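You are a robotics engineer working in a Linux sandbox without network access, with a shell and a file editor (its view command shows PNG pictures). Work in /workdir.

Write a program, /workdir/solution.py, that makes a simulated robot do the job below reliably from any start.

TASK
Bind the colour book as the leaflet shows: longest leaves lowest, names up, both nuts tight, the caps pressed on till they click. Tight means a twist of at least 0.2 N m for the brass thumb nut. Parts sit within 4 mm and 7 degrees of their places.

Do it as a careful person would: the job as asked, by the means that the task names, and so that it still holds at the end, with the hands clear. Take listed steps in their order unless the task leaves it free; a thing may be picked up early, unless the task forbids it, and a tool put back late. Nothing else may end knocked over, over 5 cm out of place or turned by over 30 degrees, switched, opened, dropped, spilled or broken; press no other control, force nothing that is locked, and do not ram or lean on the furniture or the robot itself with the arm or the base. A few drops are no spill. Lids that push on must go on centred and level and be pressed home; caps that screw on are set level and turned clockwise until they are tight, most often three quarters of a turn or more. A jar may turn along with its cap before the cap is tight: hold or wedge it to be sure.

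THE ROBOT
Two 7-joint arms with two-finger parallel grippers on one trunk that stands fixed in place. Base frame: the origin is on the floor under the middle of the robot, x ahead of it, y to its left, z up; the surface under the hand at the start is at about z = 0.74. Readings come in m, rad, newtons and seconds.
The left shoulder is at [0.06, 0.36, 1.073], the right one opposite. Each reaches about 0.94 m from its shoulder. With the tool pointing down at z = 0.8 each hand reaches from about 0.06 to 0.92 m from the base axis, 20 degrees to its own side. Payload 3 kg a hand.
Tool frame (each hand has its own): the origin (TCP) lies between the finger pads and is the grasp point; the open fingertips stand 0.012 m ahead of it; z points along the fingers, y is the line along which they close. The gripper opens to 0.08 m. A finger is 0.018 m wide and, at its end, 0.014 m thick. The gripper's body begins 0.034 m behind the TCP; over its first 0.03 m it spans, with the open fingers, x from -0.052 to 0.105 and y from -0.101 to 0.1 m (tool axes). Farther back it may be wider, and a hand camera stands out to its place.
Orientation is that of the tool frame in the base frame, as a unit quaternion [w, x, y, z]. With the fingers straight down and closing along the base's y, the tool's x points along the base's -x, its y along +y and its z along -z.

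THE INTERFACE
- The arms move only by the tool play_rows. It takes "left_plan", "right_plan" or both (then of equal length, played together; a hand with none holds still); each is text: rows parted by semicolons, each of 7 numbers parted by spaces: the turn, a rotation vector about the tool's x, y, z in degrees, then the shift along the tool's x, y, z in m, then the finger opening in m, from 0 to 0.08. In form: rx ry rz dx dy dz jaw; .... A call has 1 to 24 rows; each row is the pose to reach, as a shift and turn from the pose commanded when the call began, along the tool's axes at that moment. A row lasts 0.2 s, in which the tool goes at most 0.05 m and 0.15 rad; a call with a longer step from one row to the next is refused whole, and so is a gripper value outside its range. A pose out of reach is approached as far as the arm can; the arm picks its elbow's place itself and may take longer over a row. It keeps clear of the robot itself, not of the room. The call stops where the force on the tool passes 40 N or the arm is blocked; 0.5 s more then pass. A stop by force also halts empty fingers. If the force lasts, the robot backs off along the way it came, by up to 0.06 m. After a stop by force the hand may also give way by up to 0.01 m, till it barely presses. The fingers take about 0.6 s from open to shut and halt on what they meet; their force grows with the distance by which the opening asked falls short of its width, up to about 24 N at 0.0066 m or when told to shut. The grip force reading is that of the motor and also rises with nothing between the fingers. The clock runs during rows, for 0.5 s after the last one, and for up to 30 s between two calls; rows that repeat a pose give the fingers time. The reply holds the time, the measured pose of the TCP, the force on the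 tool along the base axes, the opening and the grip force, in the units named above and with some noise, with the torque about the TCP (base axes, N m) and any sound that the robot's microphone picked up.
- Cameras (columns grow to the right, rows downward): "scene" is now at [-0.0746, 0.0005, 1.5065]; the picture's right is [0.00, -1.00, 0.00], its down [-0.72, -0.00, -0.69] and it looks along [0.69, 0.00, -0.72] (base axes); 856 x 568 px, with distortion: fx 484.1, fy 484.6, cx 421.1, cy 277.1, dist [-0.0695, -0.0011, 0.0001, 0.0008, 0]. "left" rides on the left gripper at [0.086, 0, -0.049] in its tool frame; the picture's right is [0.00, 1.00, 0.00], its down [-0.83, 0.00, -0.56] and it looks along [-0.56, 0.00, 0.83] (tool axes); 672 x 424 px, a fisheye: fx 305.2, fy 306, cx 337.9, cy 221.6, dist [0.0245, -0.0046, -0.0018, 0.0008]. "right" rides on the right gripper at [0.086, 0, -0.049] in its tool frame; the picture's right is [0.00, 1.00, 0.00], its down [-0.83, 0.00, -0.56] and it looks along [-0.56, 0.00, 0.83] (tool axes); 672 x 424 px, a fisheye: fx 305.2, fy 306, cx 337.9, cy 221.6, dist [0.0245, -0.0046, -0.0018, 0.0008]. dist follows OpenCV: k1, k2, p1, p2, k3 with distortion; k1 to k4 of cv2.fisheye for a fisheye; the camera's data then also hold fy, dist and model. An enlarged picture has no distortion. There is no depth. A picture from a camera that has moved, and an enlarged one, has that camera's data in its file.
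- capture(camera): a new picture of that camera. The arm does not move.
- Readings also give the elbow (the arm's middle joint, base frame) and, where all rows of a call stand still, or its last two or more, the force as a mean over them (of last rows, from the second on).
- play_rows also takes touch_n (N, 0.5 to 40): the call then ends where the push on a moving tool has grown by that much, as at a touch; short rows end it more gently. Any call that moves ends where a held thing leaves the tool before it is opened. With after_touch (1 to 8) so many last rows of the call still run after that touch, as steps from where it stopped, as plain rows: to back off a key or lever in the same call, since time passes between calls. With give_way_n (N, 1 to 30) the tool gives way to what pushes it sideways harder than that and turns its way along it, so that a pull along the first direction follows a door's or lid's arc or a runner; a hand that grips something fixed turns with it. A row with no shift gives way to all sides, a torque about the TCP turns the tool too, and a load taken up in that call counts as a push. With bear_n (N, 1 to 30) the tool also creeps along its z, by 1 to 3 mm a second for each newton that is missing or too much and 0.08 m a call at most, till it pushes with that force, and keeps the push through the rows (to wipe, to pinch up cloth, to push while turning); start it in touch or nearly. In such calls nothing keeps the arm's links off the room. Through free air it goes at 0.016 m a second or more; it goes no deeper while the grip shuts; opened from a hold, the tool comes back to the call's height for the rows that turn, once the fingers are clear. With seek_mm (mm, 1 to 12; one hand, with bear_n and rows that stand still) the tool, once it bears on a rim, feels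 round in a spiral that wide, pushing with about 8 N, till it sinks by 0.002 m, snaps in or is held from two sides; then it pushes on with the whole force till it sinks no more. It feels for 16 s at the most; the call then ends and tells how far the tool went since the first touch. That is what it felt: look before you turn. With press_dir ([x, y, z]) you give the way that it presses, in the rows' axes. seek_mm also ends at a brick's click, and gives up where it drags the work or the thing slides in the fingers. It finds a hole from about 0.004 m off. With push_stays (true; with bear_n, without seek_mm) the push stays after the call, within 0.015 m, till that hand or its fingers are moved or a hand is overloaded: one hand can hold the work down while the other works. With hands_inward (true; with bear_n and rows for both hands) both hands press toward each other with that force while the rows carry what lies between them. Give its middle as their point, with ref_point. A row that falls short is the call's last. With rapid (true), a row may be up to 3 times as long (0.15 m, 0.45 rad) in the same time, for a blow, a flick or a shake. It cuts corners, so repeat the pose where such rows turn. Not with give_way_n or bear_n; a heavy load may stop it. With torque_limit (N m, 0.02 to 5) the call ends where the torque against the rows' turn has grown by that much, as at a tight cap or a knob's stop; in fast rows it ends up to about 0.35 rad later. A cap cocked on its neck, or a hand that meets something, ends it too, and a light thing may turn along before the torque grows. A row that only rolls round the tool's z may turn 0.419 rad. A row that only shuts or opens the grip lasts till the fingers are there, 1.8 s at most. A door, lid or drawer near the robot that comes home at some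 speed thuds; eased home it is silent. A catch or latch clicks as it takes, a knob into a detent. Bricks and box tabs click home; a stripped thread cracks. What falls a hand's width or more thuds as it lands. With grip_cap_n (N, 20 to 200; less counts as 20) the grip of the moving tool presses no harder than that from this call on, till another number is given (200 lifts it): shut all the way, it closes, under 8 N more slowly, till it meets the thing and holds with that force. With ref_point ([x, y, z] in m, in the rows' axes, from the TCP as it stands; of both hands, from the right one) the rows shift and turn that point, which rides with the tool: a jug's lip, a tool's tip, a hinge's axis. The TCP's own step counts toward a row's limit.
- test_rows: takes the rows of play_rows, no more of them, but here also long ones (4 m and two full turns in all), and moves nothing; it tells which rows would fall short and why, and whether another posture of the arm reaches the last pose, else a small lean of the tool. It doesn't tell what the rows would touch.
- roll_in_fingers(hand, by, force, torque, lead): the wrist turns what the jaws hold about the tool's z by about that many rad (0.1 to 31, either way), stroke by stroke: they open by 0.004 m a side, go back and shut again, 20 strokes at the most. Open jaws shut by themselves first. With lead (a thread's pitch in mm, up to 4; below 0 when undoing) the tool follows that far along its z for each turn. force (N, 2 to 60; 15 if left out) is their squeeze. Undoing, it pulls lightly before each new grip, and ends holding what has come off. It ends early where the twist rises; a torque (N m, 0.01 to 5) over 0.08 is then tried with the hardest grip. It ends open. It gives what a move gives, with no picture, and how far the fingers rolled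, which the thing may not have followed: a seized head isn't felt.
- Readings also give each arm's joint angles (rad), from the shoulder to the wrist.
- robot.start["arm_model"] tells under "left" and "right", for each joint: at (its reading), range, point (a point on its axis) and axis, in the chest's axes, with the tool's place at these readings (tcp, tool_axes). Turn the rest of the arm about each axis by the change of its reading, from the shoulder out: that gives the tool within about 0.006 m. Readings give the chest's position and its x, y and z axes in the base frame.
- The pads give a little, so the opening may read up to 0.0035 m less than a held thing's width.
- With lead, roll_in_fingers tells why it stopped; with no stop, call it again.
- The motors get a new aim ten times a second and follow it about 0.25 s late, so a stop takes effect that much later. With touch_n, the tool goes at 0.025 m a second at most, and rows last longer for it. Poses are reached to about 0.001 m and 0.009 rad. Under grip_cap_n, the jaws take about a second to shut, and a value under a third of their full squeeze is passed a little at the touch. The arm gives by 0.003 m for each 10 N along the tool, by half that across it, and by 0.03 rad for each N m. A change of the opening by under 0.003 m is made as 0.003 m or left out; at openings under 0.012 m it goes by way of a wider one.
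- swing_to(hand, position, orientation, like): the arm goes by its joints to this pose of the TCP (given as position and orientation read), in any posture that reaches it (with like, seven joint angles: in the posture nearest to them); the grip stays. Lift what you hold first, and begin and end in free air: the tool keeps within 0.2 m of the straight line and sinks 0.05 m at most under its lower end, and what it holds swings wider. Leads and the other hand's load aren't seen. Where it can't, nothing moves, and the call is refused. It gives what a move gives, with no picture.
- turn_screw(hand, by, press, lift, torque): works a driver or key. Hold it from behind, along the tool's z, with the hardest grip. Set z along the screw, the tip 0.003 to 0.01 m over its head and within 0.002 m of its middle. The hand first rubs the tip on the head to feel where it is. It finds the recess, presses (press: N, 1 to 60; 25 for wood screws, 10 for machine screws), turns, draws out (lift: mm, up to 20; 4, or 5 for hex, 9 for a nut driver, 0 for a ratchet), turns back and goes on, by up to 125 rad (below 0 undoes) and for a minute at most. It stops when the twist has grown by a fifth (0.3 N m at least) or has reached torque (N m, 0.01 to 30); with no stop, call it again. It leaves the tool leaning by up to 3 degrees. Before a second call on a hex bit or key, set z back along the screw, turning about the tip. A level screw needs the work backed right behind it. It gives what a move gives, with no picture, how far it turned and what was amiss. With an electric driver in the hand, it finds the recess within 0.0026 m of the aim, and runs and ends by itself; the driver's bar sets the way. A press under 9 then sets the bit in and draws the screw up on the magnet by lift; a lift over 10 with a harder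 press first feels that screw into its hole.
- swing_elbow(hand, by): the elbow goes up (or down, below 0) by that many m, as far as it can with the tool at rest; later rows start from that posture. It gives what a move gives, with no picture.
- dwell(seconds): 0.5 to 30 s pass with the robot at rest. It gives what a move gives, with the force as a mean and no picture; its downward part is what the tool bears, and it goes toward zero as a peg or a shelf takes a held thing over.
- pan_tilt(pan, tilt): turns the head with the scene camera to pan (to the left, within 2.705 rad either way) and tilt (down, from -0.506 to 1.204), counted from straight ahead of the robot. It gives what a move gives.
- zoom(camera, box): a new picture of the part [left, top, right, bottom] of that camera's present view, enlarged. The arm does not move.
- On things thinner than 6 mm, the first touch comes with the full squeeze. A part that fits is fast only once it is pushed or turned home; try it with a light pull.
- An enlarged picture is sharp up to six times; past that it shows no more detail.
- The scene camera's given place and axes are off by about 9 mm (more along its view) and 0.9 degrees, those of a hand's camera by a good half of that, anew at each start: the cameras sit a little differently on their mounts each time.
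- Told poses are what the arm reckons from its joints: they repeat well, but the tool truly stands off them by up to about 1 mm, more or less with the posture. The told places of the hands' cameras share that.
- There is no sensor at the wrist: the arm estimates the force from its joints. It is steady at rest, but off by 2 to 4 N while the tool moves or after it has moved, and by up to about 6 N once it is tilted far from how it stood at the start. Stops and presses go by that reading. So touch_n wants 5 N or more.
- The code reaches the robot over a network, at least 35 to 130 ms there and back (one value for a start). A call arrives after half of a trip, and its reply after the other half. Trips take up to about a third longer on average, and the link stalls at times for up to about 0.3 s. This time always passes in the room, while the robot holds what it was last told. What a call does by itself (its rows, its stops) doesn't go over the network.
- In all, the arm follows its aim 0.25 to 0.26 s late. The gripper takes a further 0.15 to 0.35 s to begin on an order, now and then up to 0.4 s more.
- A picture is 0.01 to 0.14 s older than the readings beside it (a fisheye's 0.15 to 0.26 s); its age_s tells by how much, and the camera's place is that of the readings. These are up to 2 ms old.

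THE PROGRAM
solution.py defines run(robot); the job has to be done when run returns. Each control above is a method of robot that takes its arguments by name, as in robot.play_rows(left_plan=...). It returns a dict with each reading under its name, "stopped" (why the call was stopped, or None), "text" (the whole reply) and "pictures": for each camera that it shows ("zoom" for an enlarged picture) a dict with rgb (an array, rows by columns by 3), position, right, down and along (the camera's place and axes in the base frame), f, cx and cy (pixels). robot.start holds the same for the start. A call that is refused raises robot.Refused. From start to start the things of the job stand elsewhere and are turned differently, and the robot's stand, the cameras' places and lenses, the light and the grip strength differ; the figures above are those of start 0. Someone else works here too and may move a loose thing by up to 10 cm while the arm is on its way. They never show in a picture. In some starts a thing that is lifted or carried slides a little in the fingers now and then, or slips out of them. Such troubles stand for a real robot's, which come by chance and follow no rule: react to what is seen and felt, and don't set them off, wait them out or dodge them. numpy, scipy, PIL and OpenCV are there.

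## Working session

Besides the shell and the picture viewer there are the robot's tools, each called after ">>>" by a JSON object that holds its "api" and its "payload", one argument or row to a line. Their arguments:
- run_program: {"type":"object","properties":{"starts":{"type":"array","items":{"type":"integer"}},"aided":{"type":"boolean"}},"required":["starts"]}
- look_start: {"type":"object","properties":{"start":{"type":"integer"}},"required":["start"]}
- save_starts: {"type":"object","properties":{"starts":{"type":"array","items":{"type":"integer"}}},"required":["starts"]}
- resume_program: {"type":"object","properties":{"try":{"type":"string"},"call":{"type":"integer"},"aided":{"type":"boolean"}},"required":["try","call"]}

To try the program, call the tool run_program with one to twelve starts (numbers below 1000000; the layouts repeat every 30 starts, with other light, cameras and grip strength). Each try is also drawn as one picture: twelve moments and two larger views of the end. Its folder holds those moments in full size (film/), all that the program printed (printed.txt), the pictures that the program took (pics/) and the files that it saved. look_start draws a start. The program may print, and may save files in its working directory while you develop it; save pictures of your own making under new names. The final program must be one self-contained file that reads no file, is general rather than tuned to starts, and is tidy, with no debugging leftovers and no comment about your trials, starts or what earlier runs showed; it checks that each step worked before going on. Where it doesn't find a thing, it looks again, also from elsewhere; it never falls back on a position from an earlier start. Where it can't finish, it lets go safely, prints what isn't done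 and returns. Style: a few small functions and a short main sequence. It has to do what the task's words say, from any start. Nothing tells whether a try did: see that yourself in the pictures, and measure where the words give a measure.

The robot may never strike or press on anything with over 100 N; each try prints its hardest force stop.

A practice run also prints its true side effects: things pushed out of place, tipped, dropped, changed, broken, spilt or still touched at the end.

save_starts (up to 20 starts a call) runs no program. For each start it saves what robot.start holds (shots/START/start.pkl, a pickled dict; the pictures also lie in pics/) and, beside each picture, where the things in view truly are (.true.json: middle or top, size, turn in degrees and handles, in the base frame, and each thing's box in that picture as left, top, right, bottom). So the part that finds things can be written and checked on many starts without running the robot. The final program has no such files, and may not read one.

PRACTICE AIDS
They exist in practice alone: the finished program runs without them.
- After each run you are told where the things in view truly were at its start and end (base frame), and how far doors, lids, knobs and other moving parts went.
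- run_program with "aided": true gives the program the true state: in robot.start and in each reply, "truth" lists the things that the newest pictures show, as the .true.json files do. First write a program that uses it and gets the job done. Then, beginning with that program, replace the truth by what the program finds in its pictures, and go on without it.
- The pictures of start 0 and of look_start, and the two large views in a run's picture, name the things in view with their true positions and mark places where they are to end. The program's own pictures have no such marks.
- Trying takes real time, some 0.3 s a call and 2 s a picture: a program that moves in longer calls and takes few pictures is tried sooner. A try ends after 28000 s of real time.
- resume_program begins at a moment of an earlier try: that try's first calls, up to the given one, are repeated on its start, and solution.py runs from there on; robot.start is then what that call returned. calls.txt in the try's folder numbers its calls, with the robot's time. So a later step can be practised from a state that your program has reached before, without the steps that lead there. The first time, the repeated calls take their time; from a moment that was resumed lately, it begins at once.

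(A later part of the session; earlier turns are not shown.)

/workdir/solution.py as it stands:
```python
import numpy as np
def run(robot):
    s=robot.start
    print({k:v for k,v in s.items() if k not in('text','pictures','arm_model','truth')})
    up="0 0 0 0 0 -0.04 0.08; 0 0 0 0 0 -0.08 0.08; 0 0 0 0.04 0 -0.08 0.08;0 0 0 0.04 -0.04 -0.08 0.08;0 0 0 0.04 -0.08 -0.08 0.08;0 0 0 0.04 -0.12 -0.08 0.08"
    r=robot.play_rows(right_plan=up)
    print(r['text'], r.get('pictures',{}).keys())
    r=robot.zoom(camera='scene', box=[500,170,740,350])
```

>>> {"api": "run_program", "payload": {
  "starts": [1,2,4,5,10,11]
}}

```text
start 1: the program ran to its end; ended at 2 s after 2 calls; force stops 0; side effects: none; picture: runs/003_start1/film.png
truly, at the start (base frame, m): clay shade leaf middle [0.796, 0.322, 0.759], turned -90.0 degrees; sage shade leaf middle [0.653, 0.322, 0.759], turned -90.0 degrees; pine shade leaf middle [0.781, 0.248, 0.759], turned -90.0 degrees; mist shade leaf middle [0.638, 0.248, 0.759], turned -90.0 degrees; peach shade leaf middle [0.819, 0.174, 0.759], turned -90.0 degrees; brick shade leaf middle [0.676, 0.174, 0.759], turned -90.0 degrees; moss shade leaf middle [0.804, 0.1, 0.759], turned -90.0 degrees; amber shade leaf middle [0.661, 0.1, 0.759], turned -90.0 degrees; willow shade leaf middle [0.818, -0.16, 0.759], turned -90.0 degrees; ivy shade leaf middle [0.675, -0.16, 0.759], turned -90.0 degrees; rust shade leaf middle [0.781, -0.234, 0.759], turned -90.0 degrees; shell shade leaf middle [0.638, -0.234, 0.759], turned -90.0 degrees; fern shade leaf middle [0.796, -0.308, 0.759], turned -90.0 degrees; apricot shade leaf middle [0.653, -0.308, 0.759], turned -90.0 degrees; clamp bar middle [0.588, -0.03, 0.76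], turned -90.0 degrees; brass thumb nut middle [0.754, -0.488, 0.747], turned -30.0 degrees
truly, at the end (base frame, m): clay shade leaf middle [0.796, 0.322, 0.759], turned -90.0 degrees; sage shade leaf middle [0.653, 0.322, 0.759], turned -90.0 degrees; pine shade leaf middle [0.781, 0.248, 0.759], turned -90.0 degrees; mist shade leaf middle [0.638, 0.248, 0.759], turned -90.0 degrees; peach shade leaf middle [0.819, 0.174, 0.759], turned -90.0 degrees; brick shade leaf middle [0.676, 0.174, 0.759], turned -90.0 degrees; moss shade leaf middle [0.804, 0.1, 0.759], turned -90.0 degrees; amber shade leaf middle [0.661, 0.1, 0.759], turned -90.0 degrees; willow shade leaf middle [0.818, -0.16, 0.759], turned -90.0 degrees; ivy shade leaf middle [0.675, -0.16, 0.759], turned -90.0 degrees; rust shade leaf middle [0.781, -0.234, 0.759], turned -90.0 degrees; shell shade leaf middle [0.638, -0.234, 0.759], turned -90.0 degrees; fern shade leaf middle [0.796, -0.308, 0.759], turned -90.0 degrees; apricot shade leaf middle [0.653, -0.308, 0.759], turned -90.0 degrees; clamp bar middle [0.588, -0.03, 0.76], turned -90.0 degrees; brass thumb nut middle [0.754, -0.488, 0.747], turned -30.0 degrees
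{'stopped': None, 'clock': 0.0, 'left_position': [0.5648, 0.2192, 1.0554], 'left_orientation': [0.001, 0.001, 1.0, 0.0], 'left_force': [0.0, 0.0, 0.0], 'left_moment': [0.0, 0.0, 0.0], 'left_width': 0.08, 'left_gripper_force': 0.2, 'left_joint angles': [0.183, -0.054, 0.087, 2.176, 0.005, 1.018, 0.265], 'left_elbow': [0.123, 0.3411, 1.393], 'right_position': [0.4892, -0.209, 1.0584], 'right_orientation': [0.001, 0.002, 1.0, 0.001], 'right_force': [0.0, 0.0, 0.0], 'right_moment': [0.0, 0.0, 0.0], 'right_width': 0.08, 'right_gripper_force': 0.1, 'right_joint angles': [0.18, -0.265, 0.152, 2.395, 0.047, 1.009, 0.304], 'right_elbow': [0.054, -0.3479, 1.399], 'chest position': [-0.0, -0.0, 1.0729], 'chest axes': [[1.0, -0.0002, 0.0], [0.0002, 1.0, 0.0], [0.0, 0.0, 1.0]], 'head pan, tilt': [-0.019, 0.778]}
clock: 1.8
left_position: [0.5649, 0.2193, 1.0553]
left_orientation: [0.001, 0.001, 1.0, 0.0]
left_force: [0.8, -0.2, -0.1]
left_moment: [-0.02, -0.1, 0.09]
left_width: 0.08
left_gripper_force: 0.0
left_joint angles: [0.183, -0.054, 0.087, 2.175, 0.005, 1.018, 0.265]
left_elbow: [0.123, 0.3411, 1.393]
right_position: [0.4484, -0.3287, 1.1384]
right_orientation: [0.001, 0.001, 1.0, 0.003]
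right_force: [0.2, 1.0, -0.3]
right_moment: [-0.11, 0.07, -0.08]
right_width: 0.08
right_gripper_force: 0.0
right_joint angles: [0.099, -0.534, -0.017, 2.423, -0.005, 1.25, 0.087]
right_elbow: [-0.029, -0.3698, 1.387]
right joints allow a turn about the tool's z of: [2.967, -4.712]
chest position: [-0.0, 0.0002, 1.0729]
chest axes: [[1.0, -0.0001, 0.0], [0.0001, 1.0, -0.0002], [0.0, 0.0002, 1.0]]
head pan, tilt: [-0.019, 0.778] dict_keys([])

start 2: the program ran to its end; ended at 2 s after 2 calls; force stops 0; side effects: none; picture: runs/003_start2/film.png
truly, at the start (base frame, m): clay shade leaf middle [0.846, 0.422, 0.759], turned -90.0 degrees; sage shade leaf middle [0.703, 0.422, 0.759], turned -90.0 degrees; pine shade leaf middle [0.831, 0.348, 0.759], turned -90.0 degrees; mist shade leaf middle [0.688, 0.348, 0.759], turned -90.0 degrees; peach shade leaf middle [0.869, 0.274, 0.759], turned -90.0 degrees; brick shade leaf middle [0.726, 0.274, 0.759], turned -90.0 degrees; moss shade leaf middle [0.854, 0.2, 0.759], turned -90.0 degrees; amber shade leaf middle [0.711, 0.2, 0.759], turned -90.0 degrees; willow shade leaf middle [0.868, -0.06, 0.759], turned -90.0 degrees; ivy shade leaf middle [0.725, -0.06, 0.759], turned -90.0 degrees; rust shade leaf middle [0.831, -0.134, 0.759], turned -90.0 degrees; shell shade leaf middle [0.688, -0.134, 0.759], turned -90.0 degrees; fern shade leaf middle [0.846, -0.208, 0.759], turned -90.0 degrees; apricot shade leaf middle [0.703, -0.208, 0.759], turned -90.0 degrees; clamp bar middle [0.638, 0.07, 0.76], turned -90.0 degrees; brass thumb nut middle [0.86, -0.339, 0.751], turned 54.0 degrees
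truly, at the end (base frame, m): clay shade leaf middle [0.846, 0.422, 0.759], turned -90.0 degrees; sage shade leaf middle [0.703, 0.422, 0.759], turned -90.0 degrees; pine shade leaf middle [0.831, 0.348, 0.759], turned -90.0 degrees; mist shade leaf middle [0.688, 0.348, 0.759], turned -90.0 degrees; peach shade leaf middle [0.869, 0.274, 0.759], turned -90.0 degrees; brick shade leaf middle [0.726, 0.274, 0.759], turned -90.0 degrees; moss shade leaf middle [0.854, 0.2, 0.759], turned -90.0 degrees; amber shade leaf middle [0.711, 0.2, 0.759], turned -90.0 degrees; willow shade leaf middle [0.868, -0.06, 0.759], turned -90.0 degrees; ivy shade leaf middle [0.725, -0.06, 0.759], turned -90.0 degrees; rust shade leaf middle [0.831, -0.134, 0.759], turned -90.0 degrees; shell shade leaf middle [0.688, -0.134, 0.759], turned -90.0 degrees; fern shade leaf middle [0.846, -0.208, 0.759], turned -90.0 degrees; apricot shade leaf middle [0.703, -0.208, 0.759], turned -90.0 degrees; clamp bar middle [0.638, 0.07, 0.76], turned -90.0 degrees; brass thumb nut middle [0.86, -0.339, 0.751], turned 54.0 degrees
{'stopped': None, 'clock': 0.0, 'left_position': [0.5547, 0.3234, 1.0785], 'left_orientation': [-0.001, 0.0, 1.0, 0.0], 'left_force': [0.0, 0.0, 0.0], 'left_moment': [0.0, 0.0, 0.0], 'left_width': 0.0799, 'left_gripper_force': 0.0, 'left_joint angles': [0.007, -0.157, 0.065, 2.231, 0.012, 1.07, 0.066], 'left_elbow': [0.0919, 0.354, 1.3979], 'right_position': [0.5652, -0.2009, 1.0653], 'right_orientation': [0.0, 0.0, 1.0, 0.0], 'right_force': [0.0, 0.0, 0.0], 'right_moment': [0.0, 0.0, 0.0], 'right_width': 0.0799, 'right_gripper_force': 0.0, 'right_joint angles': [0.204, -0.045, 0.099, 2.14, 0.005, 1.049, 0.302], 'right_elbow': [0.1242, -0.3378, 1.3921], 'chest position':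 [-0.0001, 0.0, 1.0731], 'chest axes': [[1.0, -0.0002, 0.0], [0.0002, 1.0, 0.0], [0.0, 0.0, 1.0]], 'head pan, tilt': [0.026, 0.747]}
clock: 1.9
left_position: [0.5548, 0.3235, 1.0784]
left_orientation: [-0.001, 0.0, 1.0, 0.0]
left_force: [-0.3, -0.4, -1.1]
left_moment: [0.06, -0.06, 0.1]
left_width: 0.0799
left_gripper_force: 0.0
left_joint angles: [0.007, -0.157, 0.065, 2.231, 0.012, 1.07, 0.066]
left_elbow: [0.0919, 0.354, 1.3979]
right_position: [0.5249, -0.3206, 1.1454]
right_orientation: [0.0, 0.0, 1.0, 0.002]
right_force: [-0.3, -0.9, -0.4]
right_moment: [0.04, 0.15, -0.04]
right_width: 0.0799
right_gripper_force: 0.1
right_joint angles: [0.117, -0.291, -0.031, 2.194, -0.005, 1.237, 0.089]
right_elbow: [0.0491, -0.3639, 1.3991]
right joints allow a turn about the tool's z of: [2.094, -3.84]
chest position: [-0.0001, 0.0002, 1.0731]
chest axes: [[1.0, 0.0, 0.0], [0.0, 1.0, -0.0002], [0.0, 0.0002, 1.0]]
head pan, tilt: [0.026, 0.747] dict_keys([])

start 4: the program ran to its end; ended at 2 s after 2 calls; force stops 0; side effects: none; picture: runs/003_start4/film.png
truly, at the start (base frame, m): clay shade leaf middle [0.796, 0.272, 0.759], turned -90.0 degrees; sage shade leaf middle [0.653, 0.272, 0.759], turned -90.0 degrees; pine shade leaf middle [0.781, 0.198, 0.759], turned -90.0 degrees; mist shade leaf middle [0.638, 0.198, 0.759], turned -90.0 degrees; peach shade leaf middle [0.819, 0.124, 0.759], turned -90.0 degrees; brick shade leaf middle [0.675, 0.124, 0.759], turned -90.0 degrees; moss shade leaf middle [0.804, 0.05, 0.759], turned -90.0 degrees; amber shade leaf middle [0.661, 0.05, 0.759], turned -90.0 degrees; willow shade leaf middle [0.819, -0.21, 0.759], turned -90.0 degrees; ivy shade leaf middle [0.675, -0.21, 0.759], turned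 -90.0 degrees; rust shade leaf middle [0.781, -0.284, 0.759], turned -90.0 degrees; shell shade leaf middle [0.638, -0.284, 0.759], turned -90.0 degrees; fern shade leaf middle [0.796, -0.358, 0.759], turned -90.0 degrees; apricot shade leaf middle [0.653, -0.358, 0.759], turned -90.0 degrees; clamp bar middle [0.588, -0.08, 0.76], turned -90.0 degrees; brass thumb nut middle [0.78, -0.435, 0.756], turned 30.0 degrees
truly, at the end (base frame, m): clay shade leaf middle [0.796, 0.272, 0.759], turned -90.0 degrees; sage shade leaf middle [0.653, 0.272, 0.759], turned -90.0 degrees; pine shade leaf middle [0.781, 0.198, 0.759], turned -90.0 degrees; mist shade leaf middle [0.638, 0.198, 0.759], turned -90.0 degrees; peach shade leaf middle [0.819, 0.124, 0.759], turned -90.0 degrees; brick shade leaf middle [0.675, 0.124, 0.759], turned -90.0 degrees; moss shade leaf middle [0.804, 0.05, 0.759], turned -90.0 degrees; amber shade leaf middle [0.661, 0.05, 0.759], turned -90.0 degrees; willow shade leaf middle [0.819, -0.21, 0.759], turned -90.0 degrees; ivy shade leaf middle [0.675, -0.21, 0.759], turned -90.0 degrees; rust shade leaf middle [0.781, -0.284, 0.759], turned -90.0 degrees; shell shade leaf middle [0.638, -0.284, 0.759], turned -90.0 degrees; fern shade leaf middle [0.796, -0.358, 0.759], turned -90.0 degrees; apricot shade leaf middle [0.653, -0.358, 0.759], turned -90.0 degrees; clamp bar middle [0.588, -0.08, 0.76], turned -90.0 degrees; brass thumb nut middle [0.78, -0.435, 0.756], turned 30.0 degrees
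{'stopped': None, 'clock': 0.0, 'left_position': [0.5805, 0.1961, 1.0388], 'left_orientation': [-0.001, 0.0, 1.0, 0.0], 'left_force': [0.0, 0.0, 0.0], 'left_moment': [0.0, 0.0, 0.0], 'left_width': 0.0799, 'left_gripper_force': 0.0, 'left_joint angles': [0.213, 0.028, 0.093, 2.121, -0.002, 0.995, 0.305], 'left_elbow': [0.147, 0.3328, 1.3872], 'right_position': [0.5508, -0.3652, 1.0655], 'right_orientation': [0.0, 0.0, 1.0, 0.0], 'right_force': [0.0, 0.0, 0.0], 'right_moment': [0.0, 0.0, 0.0], 'right_width': 0.0799, 'right_gripper_force': 0.1, 'right_joint angles': [-0.019, -0.162, 0.009, 2.269, 0.002, 1.033, -0.012], 'right_elbow': [0.091, -0.3599, 1.398], 'chest position': [0.0001, -0.0001, 1.073], 'chest axes': [[1.0, 0.0, 0.0], [0.0, 1.0, 0.0], [0.0, 0.0, 1.0]], 'head pan, tilt': [-0.15, 0.768]}
clock: 1.8
left_position: [0.5805, 0.1963, 1.0388]
left_orientation: [-0.001, 0.0, 1.0, 0.0]
left_force: [0.3, -0.3, 1.7]
left_moment: [0.1, 0.07, -0.05]
left_width: 0.0799
left_gripper_force: 0.1
left_joint angles: [0.213, 0.028, 0.093, 2.121, -0.002, 0.995, 0.305]
left_elbow: [0.147, 0.3328, 1.3872]
right_position: [0.5104, -0.4859, 1.1459]
right_orientation: [0.0, 0.0, 1.0, 0.002]
right_force: [0.4, 1.1, 0.1]
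right_moment: [-0.15, -0.03, 0.02]
right_width: 0.0799
right_gripper_force: 0.0
right_joint angles: [-0.112, -0.29, -0.147, 2.187, -0.04, 1.243, -0.239]
right_elbow: [0.0472, -0.3708, 1.399]
right joints allow a turn about the tool's z of: [2.443, -3.491]
chest position: [0.0001, 0.0001, 1.073]
chest axes: [[1.0, -0.0001, 0.0], [0.0001, 1.0, -0.0002], [0.0, 0.0002, 1.0]]
head pan, tilt: [-0.15, 0.768] dict_keys([])

start 5: the program ran to its end; ended at 3 s after 2 calls; force stops 0; side effects: none; picture: runs/003_start5/film.png
truly, at the start (base frame, m): clay shade leaf middle [0.796, 0.372, 0.759], turned -90.0 degrees; sage shade leaf middle [0.653, 0.372, 0.759], turned -90.0 degrees; pine shade leaf middle [0.781, 0.298, 0.759], turned -90.0 degrees; mist shade leaf middle [0.638, 0.298, 0.759], turned -90.0 degrees; peach shade leaf middle [0.819, 0.224, 0.759], turned -90.0 degrees; brick shade leaf middle [0.676, 0.224, 0.759], turned -90.0 degrees; moss shade leaf middle [0.804, 0.15, 0.759], turned -90.0 degrees; amber shade leaf middle [0.661, 0.15, 0.759], turned -90.0 degrees; willow shade leaf middle [0.818, -0.11, 0.759], turned -90.0 degrees; ivy shade leaf middle [0.675, -0.11, 0.759], turned -90.0 degrees; rust shade leaf middle [0.781, -0.184, 0.759], turned -90.0 degrees; shell shade leaf middle [0.638, -0.184, 0.759], turned -90.0 degrees; fern shade leaf middle [0.796, -0.258, 0.759], turned -90.0 degrees; apricot shade leaf middle [0.653, -0.258, 0.759], turned -90.0 degrees; clamp bar middle [0.588, 0.02, 0.76], turned -90.0 degrees; brass thumb nut middle [0.904, -0.265, 0.752], turned 89.0 degrees
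truly, at the end (base frame, m): clay shade leaf middle [0.796, 0.372, 0.759], turned -90.0 degrees; sage shade leaf middle [0.653, 0.372, 0.759], turned -90.0 degrees; pine shade leaf middle [0.781, 0.298, 0.759], turned -90.0 degrees; mist shade leaf middle [0.638, 0.298, 0.759], turned -90.0 degrees; peach shade leaf middle [0.819, 0.224, 0.759], turned -90.0 degrees; brick shade leaf middle [0.676, 0.224, 0.759], turned -90.0 degrees; moss shade leaf middle [0.804, 0.15, 0.759], turned -90.0 degrees; amber shade leaf middle [0.661, 0.15, 0.759], turned -90.0 degrees; willow shade leaf middle [0.818, -0.11, 0.759], turned -90.0 degrees; ivy shade leaf middle [0.675, -0.11, 0.759], turned -90.0 degrees; rust shade leaf middle [0.781, -0.184, 0.759], turned -90.0 degrees; shell shade leaf middle [0.638, -0.184, 0.759], turned -90.0 degrees; fern shade leaf middle [0.796, -0.258, 0.759], turned -90.0 degrees; apricot shade leaf middle [0.653, -0.258, 0.759], turned -90.0 degrees; clamp bar middle [0.588, 0.02, 0.76], turned -90.0 degrees; brass thumb nut middle [0.904, -0.265, 0.752], turned 89.0 degrees
{'stopped': None, 'clock': 0.0, 'left_position': [0.5111, 0.2682, 1.0676], 'left_orientation': [0.0, 0.0, 1.0, 0.0], 'left_force': [0.0, 0.0, 0.0], 'left_moment': [0.0, 0.0, 0.0], 'left_width': 0.08, 'left_gripper_force': 0.1, 'left_joint angles': [0.101, -0.258, 0.094, 2.363, 0.028, 1.035, 0.178], 'left_elbow': [0.0578, 0.3521, 1.3989], 'right_position': [0.4507, -0.7344, 0.9966], 'right_orientation': [0.0, 0.0, 1.0, 0.0], 'right_force': [0.0, 0.0, 0.0], 'right_moment': [0.0, 0.0, 0.0], 'right_width': 0.08, 'right_gripper_force': 0.1, 'right_joint angles': [-0.775, 0.068, 0.01, 2.189, 0.0, 0.885, -0.763], 'right_elbow': [0.1353, -0.432, 1.383], 'chest position': [-0.0002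, -0.0002, 1.073], 'chest axes': [[1.0, -0.0002, 0.0], [0.0002, 1.0, 0.0], [0.0, 0.0, 1.0]], 'head pan, tilt': [-0.017, 0.757]}
clock: 2.6
left_position: [0.511, 0.2682, 1.0676]
left_orientation: [0.0, 0.0, 1.0, 0.0]
left_force: [-0.8, -0.7, 1.1]
left_moment: [-0.04, -0.09, -0.06]
left_width: 0.08
left_gripper_force: 0.0
left_joint angles: [0.101, -0.257, 0.094, 2.361, 0.028, 1.035, 0.178]
left_elbow: [0.0578, 0.3521, 1.3989]
right_position: [0.4112, -0.8535, 1.0768]
right_orientation: [0.0, 0.0, 1.0, 0.0]
right_force: [0.2, 0.8, -0.4]
right_moment: [-0.12, 0.06, -0.11]
right_width: 0.08
right_gripper_force: 0.1
right_joint angles: [-0.848, 0.171, -0.11, 1.836, 0.021, 1.136, -0.965]
right_elbow: [0.142, -0.4671, 1.371]
right joints allow a turn about the tool's z of: [2.967, -2.618]
chest position: [-0.0002, -0.0002, 1.073]
chest axes: [[1.0, 0.0, 0.0], [0.0, 1.0, 0.0], [0.0, 0.0, 1.0]]
head pan, tilt: [-0.017, 0.757] dict_keys([])

start 10: the program ran to its end; ended at 2 s after 2 calls; force stops 0; side effects: none; picture: runs/003_start10/film.png
truly, at the start (base frame, m): clay shade leaf middle [0.796, 0.322, 0.759], turned -90.0 degrees; sage shade leaf middle [0.653, 0.322, 0.759], turned -90.0 degrees; pine shade leaf middle [0.781, 0.248, 0.759], turned -90.0 degrees; mist shade leaf middle [0.638, 0.248, 0.759], turned -90.0 degrees; peach shade leaf middle [0.819, 0.174, 0.759], turned -90.0 degrees; brick shade leaf middle [0.676, 0.174, 0.759], turned -90.0 degrees; moss shade leaf middle [0.804, 0.1, 0.759], turned -90.0 degrees; amber shade leaf middle [0.661, 0.1, 0.759], turned -90.0 degrees; willow shade leaf middle [0.818, -0.16, 0.759], turned -90.0 degrees; ivy shade leaf middle [0.675, -0.16, 0.759], turned -90.0 degrees; rust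 shade leaf middle [0.781, -0.234, 0.759], turned -90.0 degrees; shell shade leaf middle [0.638, -0.234, 0.759], turned -90.0 degrees; fern shade leaf middle [0.796, -0.308, 0.759], turned -90.0 degrees; apricot shade leaf middle [0.653, -0.308, 0.759], turned -90.0 degrees; clamp bar middle [0.588, -0.03, 0.76], turned -90.0 degrees; brass thumb nut middle [0.575, -0.376, 0.756], turned 63.0 degrees
truly, at the end (base frame, m): clay shade leaf middle [0.796, 0.322, 0.759], turned -90.0 degrees; sage shade leaf middle [0.653, 0.322, 0.759], turned -90.0 degrees; pine shade leaf middle [0.781, 0.248, 0.759], turned -90.0 degrees; mist shade leaf middle [0.638, 0.248, 0.759], turned -90.0 degrees; peach shade leaf middle [0.819, 0.174, 0.759], turned -90.0 degrees; brick shade leaf middle [0.676, 0.174, 0.759], turned -90.0 degrees; moss shade leaf middle [0.804, 0.1, 0.759], turned -90.0 degrees; amber shade leaf middle [0.661, 0.1, 0.759], turned -90.0 degrees; willow shade leaf middle [0.818, -0.16, 0.759], turned -90.0 degrees; ivy shade leaf middle [0.675, -0.16, 0.759], turned -90.0 degrees; rust shade leaf middle [0.781, -0.234, 0.759], turned -90.0 degrees; shell shade leaf middle [0.638, -0.234, 0.759], turned -90.0 degrees; fern shade leaf middle [0.796, -0.308, 0.759], turned -90.0 degrees; apricot shade leaf middle [0.653, -0.308, 0.759], turned -90.0 degrees; clamp bar middle [0.588, -0.03, 0.76], turned -90.0 degrees; brass thumb nut middle [0.575, -0.376, 0.756], turned 63.0 degrees
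{'stopped': None, 'clock': 0.0, 'left_position': [0.4754, 0.1957, 1.0416], 'left_orientation': [0.0, 0.0, 1.0, 0.0], 'left_force': [0.0, 0.0, 0.0], 'left_moment': [0.0, 0.0, 0.0], 'left_width': 0.08, 'left_gripper_force': 0.2, 'left_joint angles': [0.229, -0.271, 0.143, 2.443, 0.047, 0.965, 0.34], 'left_elbow': [0.0519, 0.35, 1.3992], 'right_position': [0.4944, -0.2518, 1.0754], 'right_orientation': [0.0, 0.0, 1.0, 0.0], 'right_force': [0.0, 0.0, 0.0], 'right_moment': [0.0, 0.0, 0.0], 'right_width': 0.08, 'right_gripper_force': 0.1, 'right_joint angles': [0.099, -0.304, 0.138, 2.386, 0.047, 1.058, 0.208], 'right_elbow': [0.0419, -0.3501, 1.3991], 'chest position': [-0.0, -0.0001, 1.0729], 'chest axes': [[1.0, -0.0002, 0.0], [0.0002, 1.0, 0.0], [0.0, 0.0, 1.0]], 'head pan, tilt': [-0.106, 0.784]}
clock: 1.8
left_position: [0.4754, 0.1958, 1.0415]
left_orientation: [0.0, 0.0, 1.0, 0.0]
left_force: [-0.3, -0.1, 0.8]
left_moment: [-0.06, 0.03, -0.05]
left_width: 0.08
left_gripper_force: 0.1
left_joint angles: [0.229, -0.271, 0.143, 2.443, 0.047, 0.965, 0.34]
left_elbow: [0.0519, 0.35, 1.3992]
right_position: [0.4544, -0.3715, 1.1553]
right_orientation: [0.0, 0.0, 1.0, 0.002]
right_force: [0.7, -0.1, 0.7]
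right_moment: [-0.14, 0.17, -0.05]
right_width: 0.08
right_gripper_force: 0.0
right_joint angles: [0.017, -0.52, -0.04, 2.367, -0.017, 1.295, -0.012]
right_elbow: [-0.0251, -0.3651, 1.3881]
right joints allow a turn about the tool's z of: [3.142, -4.712]
chest position: [-0.0, 0.0001, 1.0729]
chest axes: [[1.0, -0.0001, 0.0], [0.0001, 1.0, -0.0002], [0.0, 0.0002, 1.0]]
head pan, tilt: [-0.106, 0.784] dict_keys([])

start 11: the program ran to its end; ended at 2 s after 2 calls; force stops 0; side effects: none; picture: runs/003_start11/film.png
truly, at the start (base frame, m): clay shade leaf middle [0.796, 0.372, 0.759], turned -90.0 degrees; sage shade leaf middle [0.653, 0.372, 0.759], turned -90.0 degrees; pine shade leaf middle [0.781, 0.298, 0.759], turned -90.0 degrees; mist shade leaf middle [0.638, 0.298, 0.759], turned -90.0 degrees; peach shade leaf middle [0.819, 0.224, 0.759], turned -90.0 degrees; brick shade leaf middle [0.675, 0.224, 0.759], turned -90.0 degrees; moss shade leaf middle [0.803, 0.15, 0.759], turned -90.0 degrees; amber shade leaf middle [0.66, 0.15, 0.759], turned -90.0 degrees; willow shade leaf middle [0.819, -0.11, 0.759], turned -90.0 degrees; ivy shade leaf middle [0.675, -0.11, 0.759], turned -90.0 degrees; rust shade leaf middle [0.781, -0.184, 0.759], turned -90.0 degrees; shell shade leaf middle [0.638, -0.184, 0.759], turned -90.0 degrees; fern shade leaf middle [0.796, -0.258, 0.759], turned -90.0 degrees; apricot shade leaf middle [0.653, -0.258, 0.759], turned -90.0 degrees; clamp bar middle [0.588, 0.02, 0.76], turned -90.0 degrees; brass thumb nut middle [0.899, -0.196, 0.75], turned 74.0 degrees
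truly, at the end (base frame, m): clay shade leaf middle [0.796, 0.372, 0.759], turned -90.0 degrees; sage shade leaf middle [0.653, 0.372, 0.759], turned -90.0 degrees; pine shade leaf middle [0.781, 0.298, 0.759], turned -90.0 degrees; mist shade leaf middle [0.638, 0.298, 0.759], turned -90.0 degrees; peach shade leaf middle [0.819, 0.224, 0.759], turned -90.0 degrees; brick shade leaf middle [0.675, 0.224, 0.759], turned -90.0 degrees; moss shade leaf middle [0.803, 0.15, 0.759], turned -90.0 degrees; amber shade leaf middle [0.66, 0.15, 0.759], turned -90.0 degrees; willow shade leaf middle [0.819, -0.11, 0.759], turned -90.0 degrees; ivy shade leaf middle [0.675, -0.11, 0.759], turned -90.0 degrees; rust shade leaf middle [0.781, -0.184, 0.759], turned -90.0 degrees; shell shade leaf middle [0.638, -0.184, 0.759], turned -90.0 degrees; fern shade leaf middle [0.796, -0.258, 0.759], turned -90.0 degrees; apricot shade leaf middle [0.653, -0.258, 0.759], turned -90.0 degrees; clamp bar middle [0.588, 0.02, 0.76], turned -90.0 degrees; brass thumb nut middle [0.899, -0.196, 0.75], turned 74.0 degrees
{'stopped': None, 'clock': 0.0, 'left_position': [0.6421, 0.2222, 1.0128], 'left_orientation': [0.0, 0.0, 1.0, 0.0], 'left_force': [0.0, 0.0, 0.0], 'left_moment': [0.0, 0.0, 0.0], 'left_width': 0.08, 'left_gripper_force': 0.0, 'left_joint angles': [0.152, 0.208, 0.086, 1.957, -0.021, 0.979, 0.246], 'left_elbow': [0.2029, 0.3309, 1.3651], 'right_position': [0.5053, -0.2462, 0.9968], 'right_orientation': [0.0, 0.0, 1.0, 0.0], 'right_force': [0.0, 0.0, 0.0], 'right_moment': [0.0, 0.0, 0.0], 'right_width': 0.08, 'right_gripper_force': 0.1, 'right_joint angles': [0.15, -0.162, 0.099, 2.463, 0.021, 0.841, 0.234], 'right_elbow': [0.088, -0.347, 1.398], 'chest position': [-0.0001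, 0.0, 1.0729], 'chest axes': [[1.0, 0.0, 0.0], [0.0, 1.0, 0.0], [0.0, 0.0, 1.0]], 'head pan, tilt': [0.01, 0.775]}
clock: 1.8
left_position: [0.6421, 0.2223, 1.0128]
left_orientation: [0.0, 0.0, 1.0, 0.0]
left_force: [-0.3, 0.7, -0.1]
left_moment: [-0.14, -0.03, -0.07]
left_width: 0.08
left_gripper_force: 0.1
left_joint angles: [0.152, 0.208, 0.086, 1.957, -0.021, 0.979, 0.248]
left_elbow: [0.2029, 0.3309, 1.3651]
right_position: [0.4646, -0.366, 1.0764]
right_orientation: [0.0, 0.0, 1.0, 0.002]
right_force: [-0.2, 0.6, 0.7]
right_moment: [-0.13, 0.07, -0.11]
right_width: 0.08
right_gripper_force: 0.1
right_joint angles: [0.054, -0.442, -0.066, 2.508, -0.028, 1.075, 0.007]
right_elbow: [0.0001, -0.3691, 1.394]
right joints allow a turn about the tool's z of: [2.967, -4.538]
chest position: [-0.0002, 0.0002, 1.0729]
chest axes: [[1.0, -0.0001, 0.0], [0.0001, 1.0, -0.0002], [0.0, 0.0002, 1.0]]
head pan, tilt: [0.01, 0.775] dict_keys([])
```

```bash
cd /workdir; cat > /tmp/mont.py <<'EOF'
import cv2,numpy as np,sys
# usage: mont.py out cols width files...
out,cols,w=sys.argv[1],int(sys.argv[2]),int(sys.argv[3]); fs=sys.argv[4:]
ims=[]
for f in fs:
    im=cv2.imread(f); h=int(im.shape[0]*w/im.shape[1]); im=cv2.resize(im,(w,h),interpolation=cv2.INTER_AREA)
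    cv2.putText(im,'/'.join(f.split('/')[-3::2])[-28:],(3,12),0,0.4,(0,255,255),1); ims.append(im)
H=max(i.shape[0] for i in ims)
ims=[cv2.copyMakeBorder(i,0,H-i.shape[0],0,0,0) for i in ims]
while len(ims)%cols: ims.append(np.zeros_like(ims[0]))
cv2.imwrite(out,np.vstack([np.hstack(ims[i:i+cols]) for i in range(0,len(ims),cols)]))
EOF
mkdir -p tools; cp /tmp/mont.py tools/; python3 tools/mont.py /tmp/a.png 2 700 runs/003_start*/pics/*zoom.png
```

```text
(no output)
```

View /tmp/a.png

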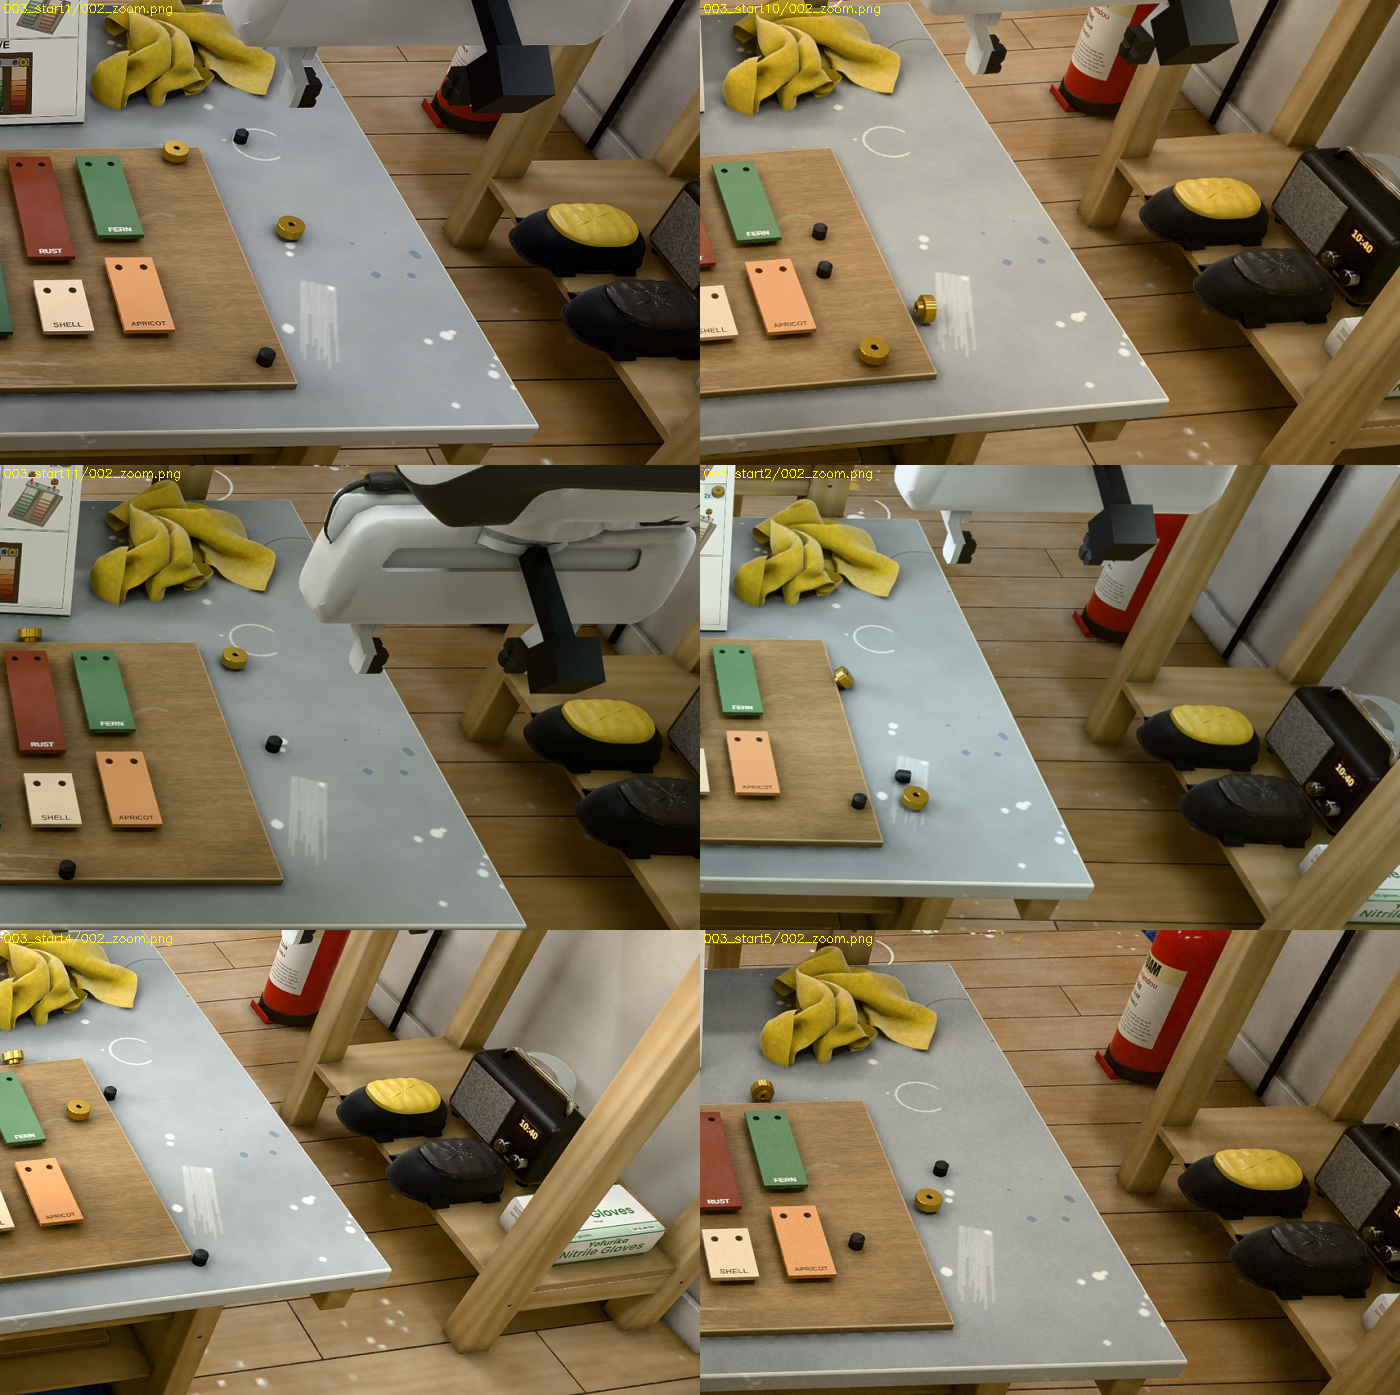

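```bash
cd /workdir; mkdir -p dev; cat > dev/base0.py <<'EOF'
import numpy as np, cv2, time, pickle
from scipy.spatial.transform import Rotation as Rot
LOG=open('log.txt','w')
def log(*a):
    print(*a,file=LOG); LOG.flush()
def ori(yaw,lean=0.,roll=0.):
    return Rot.from_euler('z',yaw,degrees=True).as_matrix()@np.diag([1.,-1,-1])@Rot.from_euler('yx',[lean,roll],degrees=True).as_matrix()
class Arm:
    def __init__(s,robot,side):
        s.robot,s.side=robot,side; s.take(robot.start); s.jaw=0.08
    def take(s,r):
        s.r=r; s.p=np.array(r[s.side+'_position']); q=r[s.side+'_orientation']
        s.R=Rot.from_quat([q[1],q[2],q[3],q[0]]).as_matrix(); s.f=np.array(r[s.side+'_force']); s.w=r[s.side+'_width']; s.q=np.array(r[s.side+'_joint angles'])
        return r
    def rows(s,p,R,jaw,step=0.045,turn=0.14):
        d=s.R.T@(np.array(p)-s.p); rv=Rot.from_matrix(s.R.T@R).as_rotvec()
        n=int(max(1,np.ceil(np.linalg.norm(d)/step),np.ceil(np.linalg.norm(rv)/turn)))
        return n,d,rv
    def go(s,p,R=None,jaw=None,step=0.045,**kw):
        R=s.R if R is None else R
        if jaw is not None: s.jaw=jaw
        while True:
            n,d,rv=s.rows(p,R,s.jaw,step)
            t='; '.join(' '.join('%.5f'%v for v in [*np.degrees(rv*k/n),*(d*k/n),s.jaw]) for k in range(1,min(n,24)+1))
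            t0=time.time()
            r=s.take(s.robot.play_rows(**{s.side+'_plan':t},**kw))
            log(s.side,'go',np.round(p,4),'->',s.p,'ang',round(np.linalg.norm(Rot.from_matrix(s.R.T@R).as_rotvec()),4),'f',s.f,'w',s.w,'q',s.q,r['stopped'],'clock',r['clock'],'rt',round(time.time()-t0,2))
            if n<=24 or r['stopped']: return r
    def shot(s,box=None):
        t0=time.time()
        r=s.robot.capture(camera=s.side) if box is None else s.robot.zoom(camera=s.side,box=box)
        log('shot',round(time.time()-t0,2),r['text'][:200].replace('\n',' | '))
        return list(r['pictures'].values())[0]
EOF
cat > dev/e1.py <<'EOF'
def run(robot):
    L,R=Arm(robot,'left'),Arm(robot,'right')
    L.go([0.55,0.36,1.0],ori(90)); L.go([0.6,0.36,0.98],ori(0,10))
    R.go([0.55,-0.36,1.0],ori(-90)); R.go([0.6,-0.36,0.98],ori(0,10))
    log(R.r['text'])
    L.go([0.68,0.27,0.95],ori(0,25)); L.shot()
    L.go([0.70,0.05,0.88],ori(0,25)); L.shot(); L.shot([238,100,438,300])
    robot.capture(camera='scene')
    L.go([0.72,0.05,0.83],ori(0,25)); L.shot(); L.shot([238,100,438,300])
    L.go([0.62,0.02,0.85],ori(0,0)); L.shot();
    L.go([0.6,0.36,0.98],ori(0,10))
    R.go([0.68,-0.22,0.95],ori(0,25)); R.shot()
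    R.go([0.70,-0.37,0.81],ori(0,25)); R.shot(); R.shot([278,160,398,280])
    robot.zoom(camera='scene',box=[500,130,660,290])
    R.go([0.6,-0.36,0.98],ori(0,10))
EOF
cat dev/base0.py dev/e1.py > solution.py
```

```text
(no output)
```

>>> {"api": "run_program", "payload": {
  "starts": [0]
}}

```text
start 0: the program ran to its end; ended at 26 s after 23 calls; force stops 0; side effects: none; picture: runs/004_start0/film.png
truly, at the start (base frame, m): clay shade leaf middle [0.796, 0.372, 0.759], turned -90.0 degrees; sage shade leaf middle [0.653, 0.372, 0.759], turned -90.0 degrees; pine shade leaf middle [0.781, 0.298, 0.759], turned -90.0 degrees; mist shade leaf middle [0.638, 0.298, 0.759], turned -90.0 degrees; peach shade leaf middle [0.819, 0.224, 0.759], turned -90.0 degrees; brick shade leaf middle [0.676, 0.224, 0.759], turned -90.0 degrees; moss shade leaf middle [0.804, 0.15, 0.759], turned -90.0 degrees; amber shade leaf middle [0.661, 0.15, 0.759], turned -90.0 degrees; willow shade leaf middle [0.818, -0.11, 0.759], turned -90.0 degrees; ivy shade leaf middle [0.675, -0.11, 0.759], turned -90.0 degrees; rust shade leaf middle [0.781, -0.184, 0.759], turned -90.0 degrees; shell shade leaf middle [0.638, -0.184, 0.759], turned -90.0 degrees; fern shade leaf middle [0.796, -0.258, 0.759], turned -90.0 degrees; apricot shade leaf middle [0.653, -0.258, 0.759], turned -90.0 degrees; clamp bar middle [0.588, 0.02, 0.76], turned -90.0 degrees; brass thumb nut middle [0.747, -0.371, 0.756], turned 157.0 degrees
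truly, at the end (base frame, m): clay shade leaf middle [0.796, 0.372, 0.759], turned -90.0 degrees; sage shade leaf middle [0.653, 0.372, 0.759], turned -90.0 degrees; pine shade leaf middle [0.781, 0.298, 0.759], turned -90.0 degrees; mist shade leaf middle [0.638, 0.298, 0.759], turned -90.0 degrees; peach shade leaf middle [0.819, 0.224, 0.759], turned -90.0 degrees; brick shade leaf middle [0.676, 0.224, 0.759], turned -90.0 degrees; moss shade leaf middle [0.804, 0.15, 0.759], turned -90.0 degrees; amber shade leaf middle [0.661, 0.15, 0.759], turned -90.0 degrees; willow shade leaf middle [0.818, -0.11, 0.759], turned -90.0 degrees; ivy shade leaf middle [0.675, -0.11, 0.759], turned -90.0 degrees; rust shade leaf middle [0.781, -0.184, 0.759], turned -90.0 degrees; shell shade leaf middle [0.638, -0.184, 0.759], turned -90.0 degrees; fern shade leaf middle [0.796, -0.258, 0.759], turned -90.0 degrees; apricot shade leaf middle [0.653, -0.258, 0.759], turned -90.0 degrees; clamp bar middle [0.588, 0.02, 0.76], turned -90.0 degrees; brass thumb nut middle [0.747, -0.371, 0.756], turned 157.0 degrees
```

```bash
cd /workdir; d=$(ls -d runs/* | tail -1); ls $d $d/pics; cat $d/log.txt | cut -c1-260; cat $d/pics/*zoom.json
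```

```text
runs/004_start0:
calls.txt
film
film.png
log.txt
pics
printed.txt
solution.py

runs/004_start0/pics:
000_left.json
000_left.png
000_right.json
000_right.png
000_scene.json
000_scene.png
008_left.json
008_left.png
010_left.json
010_left.png
011_zoom.json
011_zoom.png
012_scene.json
012_scene.png
014_left.json
014_left.png
015_zoom.json
015_zoom.png
017_left.json
017_left.png
021_right.json
021_right.png
023_right.json
023_right.png
024_zoom.json
024_zoom.png
025_zoom.json
025_zoom.png
left go [0.55 0.36 1.  ] -> [0.5504 0.3602 0.9996] ang 0.0072 f [ 0.3  2.1 -0.7] w 0.0799 q [ 0.063 -0.08  -0.065  2.361  0.     0.857 -1.576] None clock 3.0 rt 2.09
left go [0.6  0.36 0.98] -> [0.5996 0.3605 0.9797] ang 0.0108 f [-0.5  2.9 -0.3] w 0.0799 q [ 0.08   0.026 -0.079  2.346 -0.012  0.595 -3.128] None clock 6.0 rt 2.05
right go [ 0.55 -0.36  1.  ] -> [ 0.5504 -0.3598  1.0002] ang 0.0049 f [ 0.3  1.1 -0.5] w 0.0799 q [ 6.100e-02 -8.000e-02 -6.100e-02  2.360e+00 -2.000e-03  8.590e-01
 -1.573e+00] None clock 9.1 rt 2.8
right go [ 0.6  -0.36  0.98] -> [ 0.5998 -0.3595  0.9798] ang 0.0074 f [ 0.5 -0.2 -0.9] w 0.0799 q [ 0.077  0.028 -0.075  2.344 -0.007  0.599 -3.135] None clock 12.1 rt 2.08
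clock: 12.1
left_position: [0.5994, 0.3606, 0.9799]
left_orientation: [-0.005, 0.996, 0.004, 0.087]
left_force: [1.1, 3.1, 0.2]
left_moment: [-0.37, 0.27, -0.04]
left_width: 0.0799
left_gripper_force: 0.0
left_joint angles: [0.08, 0.024, -0.079, 2.346, -0.012, 0.595, -3.124]
left_elbow: [0.1501, 0.3588, 1.3869]
right_position: [0.5998, -0.3595, 0.9798]
right_orientation: [0.003, 0.996, 0.0, 0.085]
right_force: [0.5, -0.2, -0.9]
right_moment: [-0.04, -0.06, -0.08]
right_width: 0.0799
right_gripper_force: 0.1
right_joint angles: [0.077, 0.028, -0.075, 2.344, -0.007, 0.599, -3.135]
right_elbow: [0.1511, -0.3589, 1.3868]
right joints allow a turn about the tool's z of: [5.061, -0.349]
chest position: [-0.0, 0.0001, 1.073]
chest axes: [[1.0, 0.0, 0.0001], [0.0, 1.0, -0.0001], [-0.0001, 0.0001, 1.0]]
head pan, tilt: [0.005, 0.803]
left go [0.68 0.27 0.95] -> [0.6799 0.2698 0.951 ] ang 0.0108 f [-0.8  3.6 -0.9] w 0.0799 q [ 0.206  0.262 -0.07   2.22  -0.166  0.237 -2.84 ] None clock 13.3 rt 1.19
shot 0.89 taken
left go [0.7  0.05 0.88] -> [0.6997 0.0499 0.88  ] ang 0.0043 f [-0.4  2.3  1.2] w 0.0799 q [ 0.641  0.614 -0.202  1.855 -0.304  0.305 -2.374] None clock 15.3 rt 1.27
shot 0.9 taken
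shot 0.68 3.08 times; it has an f, cx and cy of its own
left go [0.72 0.05 0.83] -> [0.7196 0.0498 0.8307] ang 0.0065 f [0.4 1.5 0.1] w 0.0799 q [ 0.602  0.756 -0.183  1.752 -0.305  0.26  -2.372] None clock 16.6 rt 0.65
shot 0.74 taken
shot 0.67 3.08 times; it has an f, cx and cy of its own
left go [0.62 0.02 0.85] -> [0.6194 0.0196 0.8509] ang 0.0082 f [ 1.   3.1 -0.2] w 0.0799 q [ 0.464  0.606  0.087  1.799 -0.063  0.738 -2.562] None clock 18.2 rt 0.93
shot 0.89 taken
left go [0.6  0.36 0.98] -> [0.5992 0.3604 0.9802] ang 0.0033 f [ 1.2  2.6 -0.3] w 0.0799 q [ 0.038  0.023 -0.04   2.349  0.005  0.593 -3.149] None clock 20.8 rt 1.63
right go [ 0.68 -0.22  0.95] -> [ 0.6797 -0.2208  0.9504] ang 0.007 f [-1.  -0.2 -0.4] w 0.0799 q [ 0.281  0.284 -0.073  2.182 -0.288  0.262 -2.66 ] None clock 22.2 rt 1.24
shot 0.83 taken
right go [ 0.7  -0.37  0.81] -> [ 0.7024 -0.3692  0.8092] ang 0.0073 f [0.1 1.  0. ] w 0.0799 q [-0.106  0.625  0.047  2.115 -0.291 -0.037 -2.927] None clock 23.9 rt 0.99
shot 0.81 taken
shot 0.71 5.46 times; it has an f, cx and cy of its own
right go [ 0.6  -0.36  0.98] -> [ 0.5984 -0.3597  0.9792] ang 0.0107 f [-1.   0.1 -1.5] w 0.0799 q [-0.274  0.019  0.274  2.36  -0.005  0.576 -3.142] None clock 25.9 rt 0.95
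{"position": [0.7561, 0.0485, 0.9601], "right": [-0.0016, -1.0, -0.0008], "down": [-0.9878, 0.0015, 0.1557], "along": [-0.1557, 0.001, -0.9878], "f": 940.1, "cx": 335.4, "cy": 412.3, "age_s": 0.166}{"position": [0.7761, 0.049, 0.9106], "right": [-0.0014, -1.0, -0.0009], "down": [-0.9879, 0.0013, 0.1551], "along": [-0.1551, 0.0011, -0.9879], "f": 940.1, "cx": 335.4, "cy": 412.3, "age_s": 0.184}{"position": [0.7594, -0.3696, 0.8904], "right": [0.0057, -1.0, -0.0039], "down": [-0.9875, -0.0063, 0.1573], "along": [-0.1574, 0.0029, -0.9875], "f": 1667.5, "cx": 335.1, "cy": 345.2, "age_s": 0.218}{"position": [-0.0746, 0.0005, 1.5065], "right": [0.0047, -1.0, 0.0], "down": [-0.7193, -0.0034, -0.6947], "along": [0.6947, 0.0033, -0.7193], "f": 1681.9, "cx": -134.4, "cy": 523.1, "age_s": 0.046}
```

```bash
cd /workdir; d=runs/004_start0/pics; python3 tools/mont.py /tmp/a.png 2 672 $d/008_left.png $d/010_left.png $d/014_left.png $d/015_zoom.png $d/017_left.png $d/021_right.png $d/023_right.png $d/025_zoom.png
```

```text
(no output)
```

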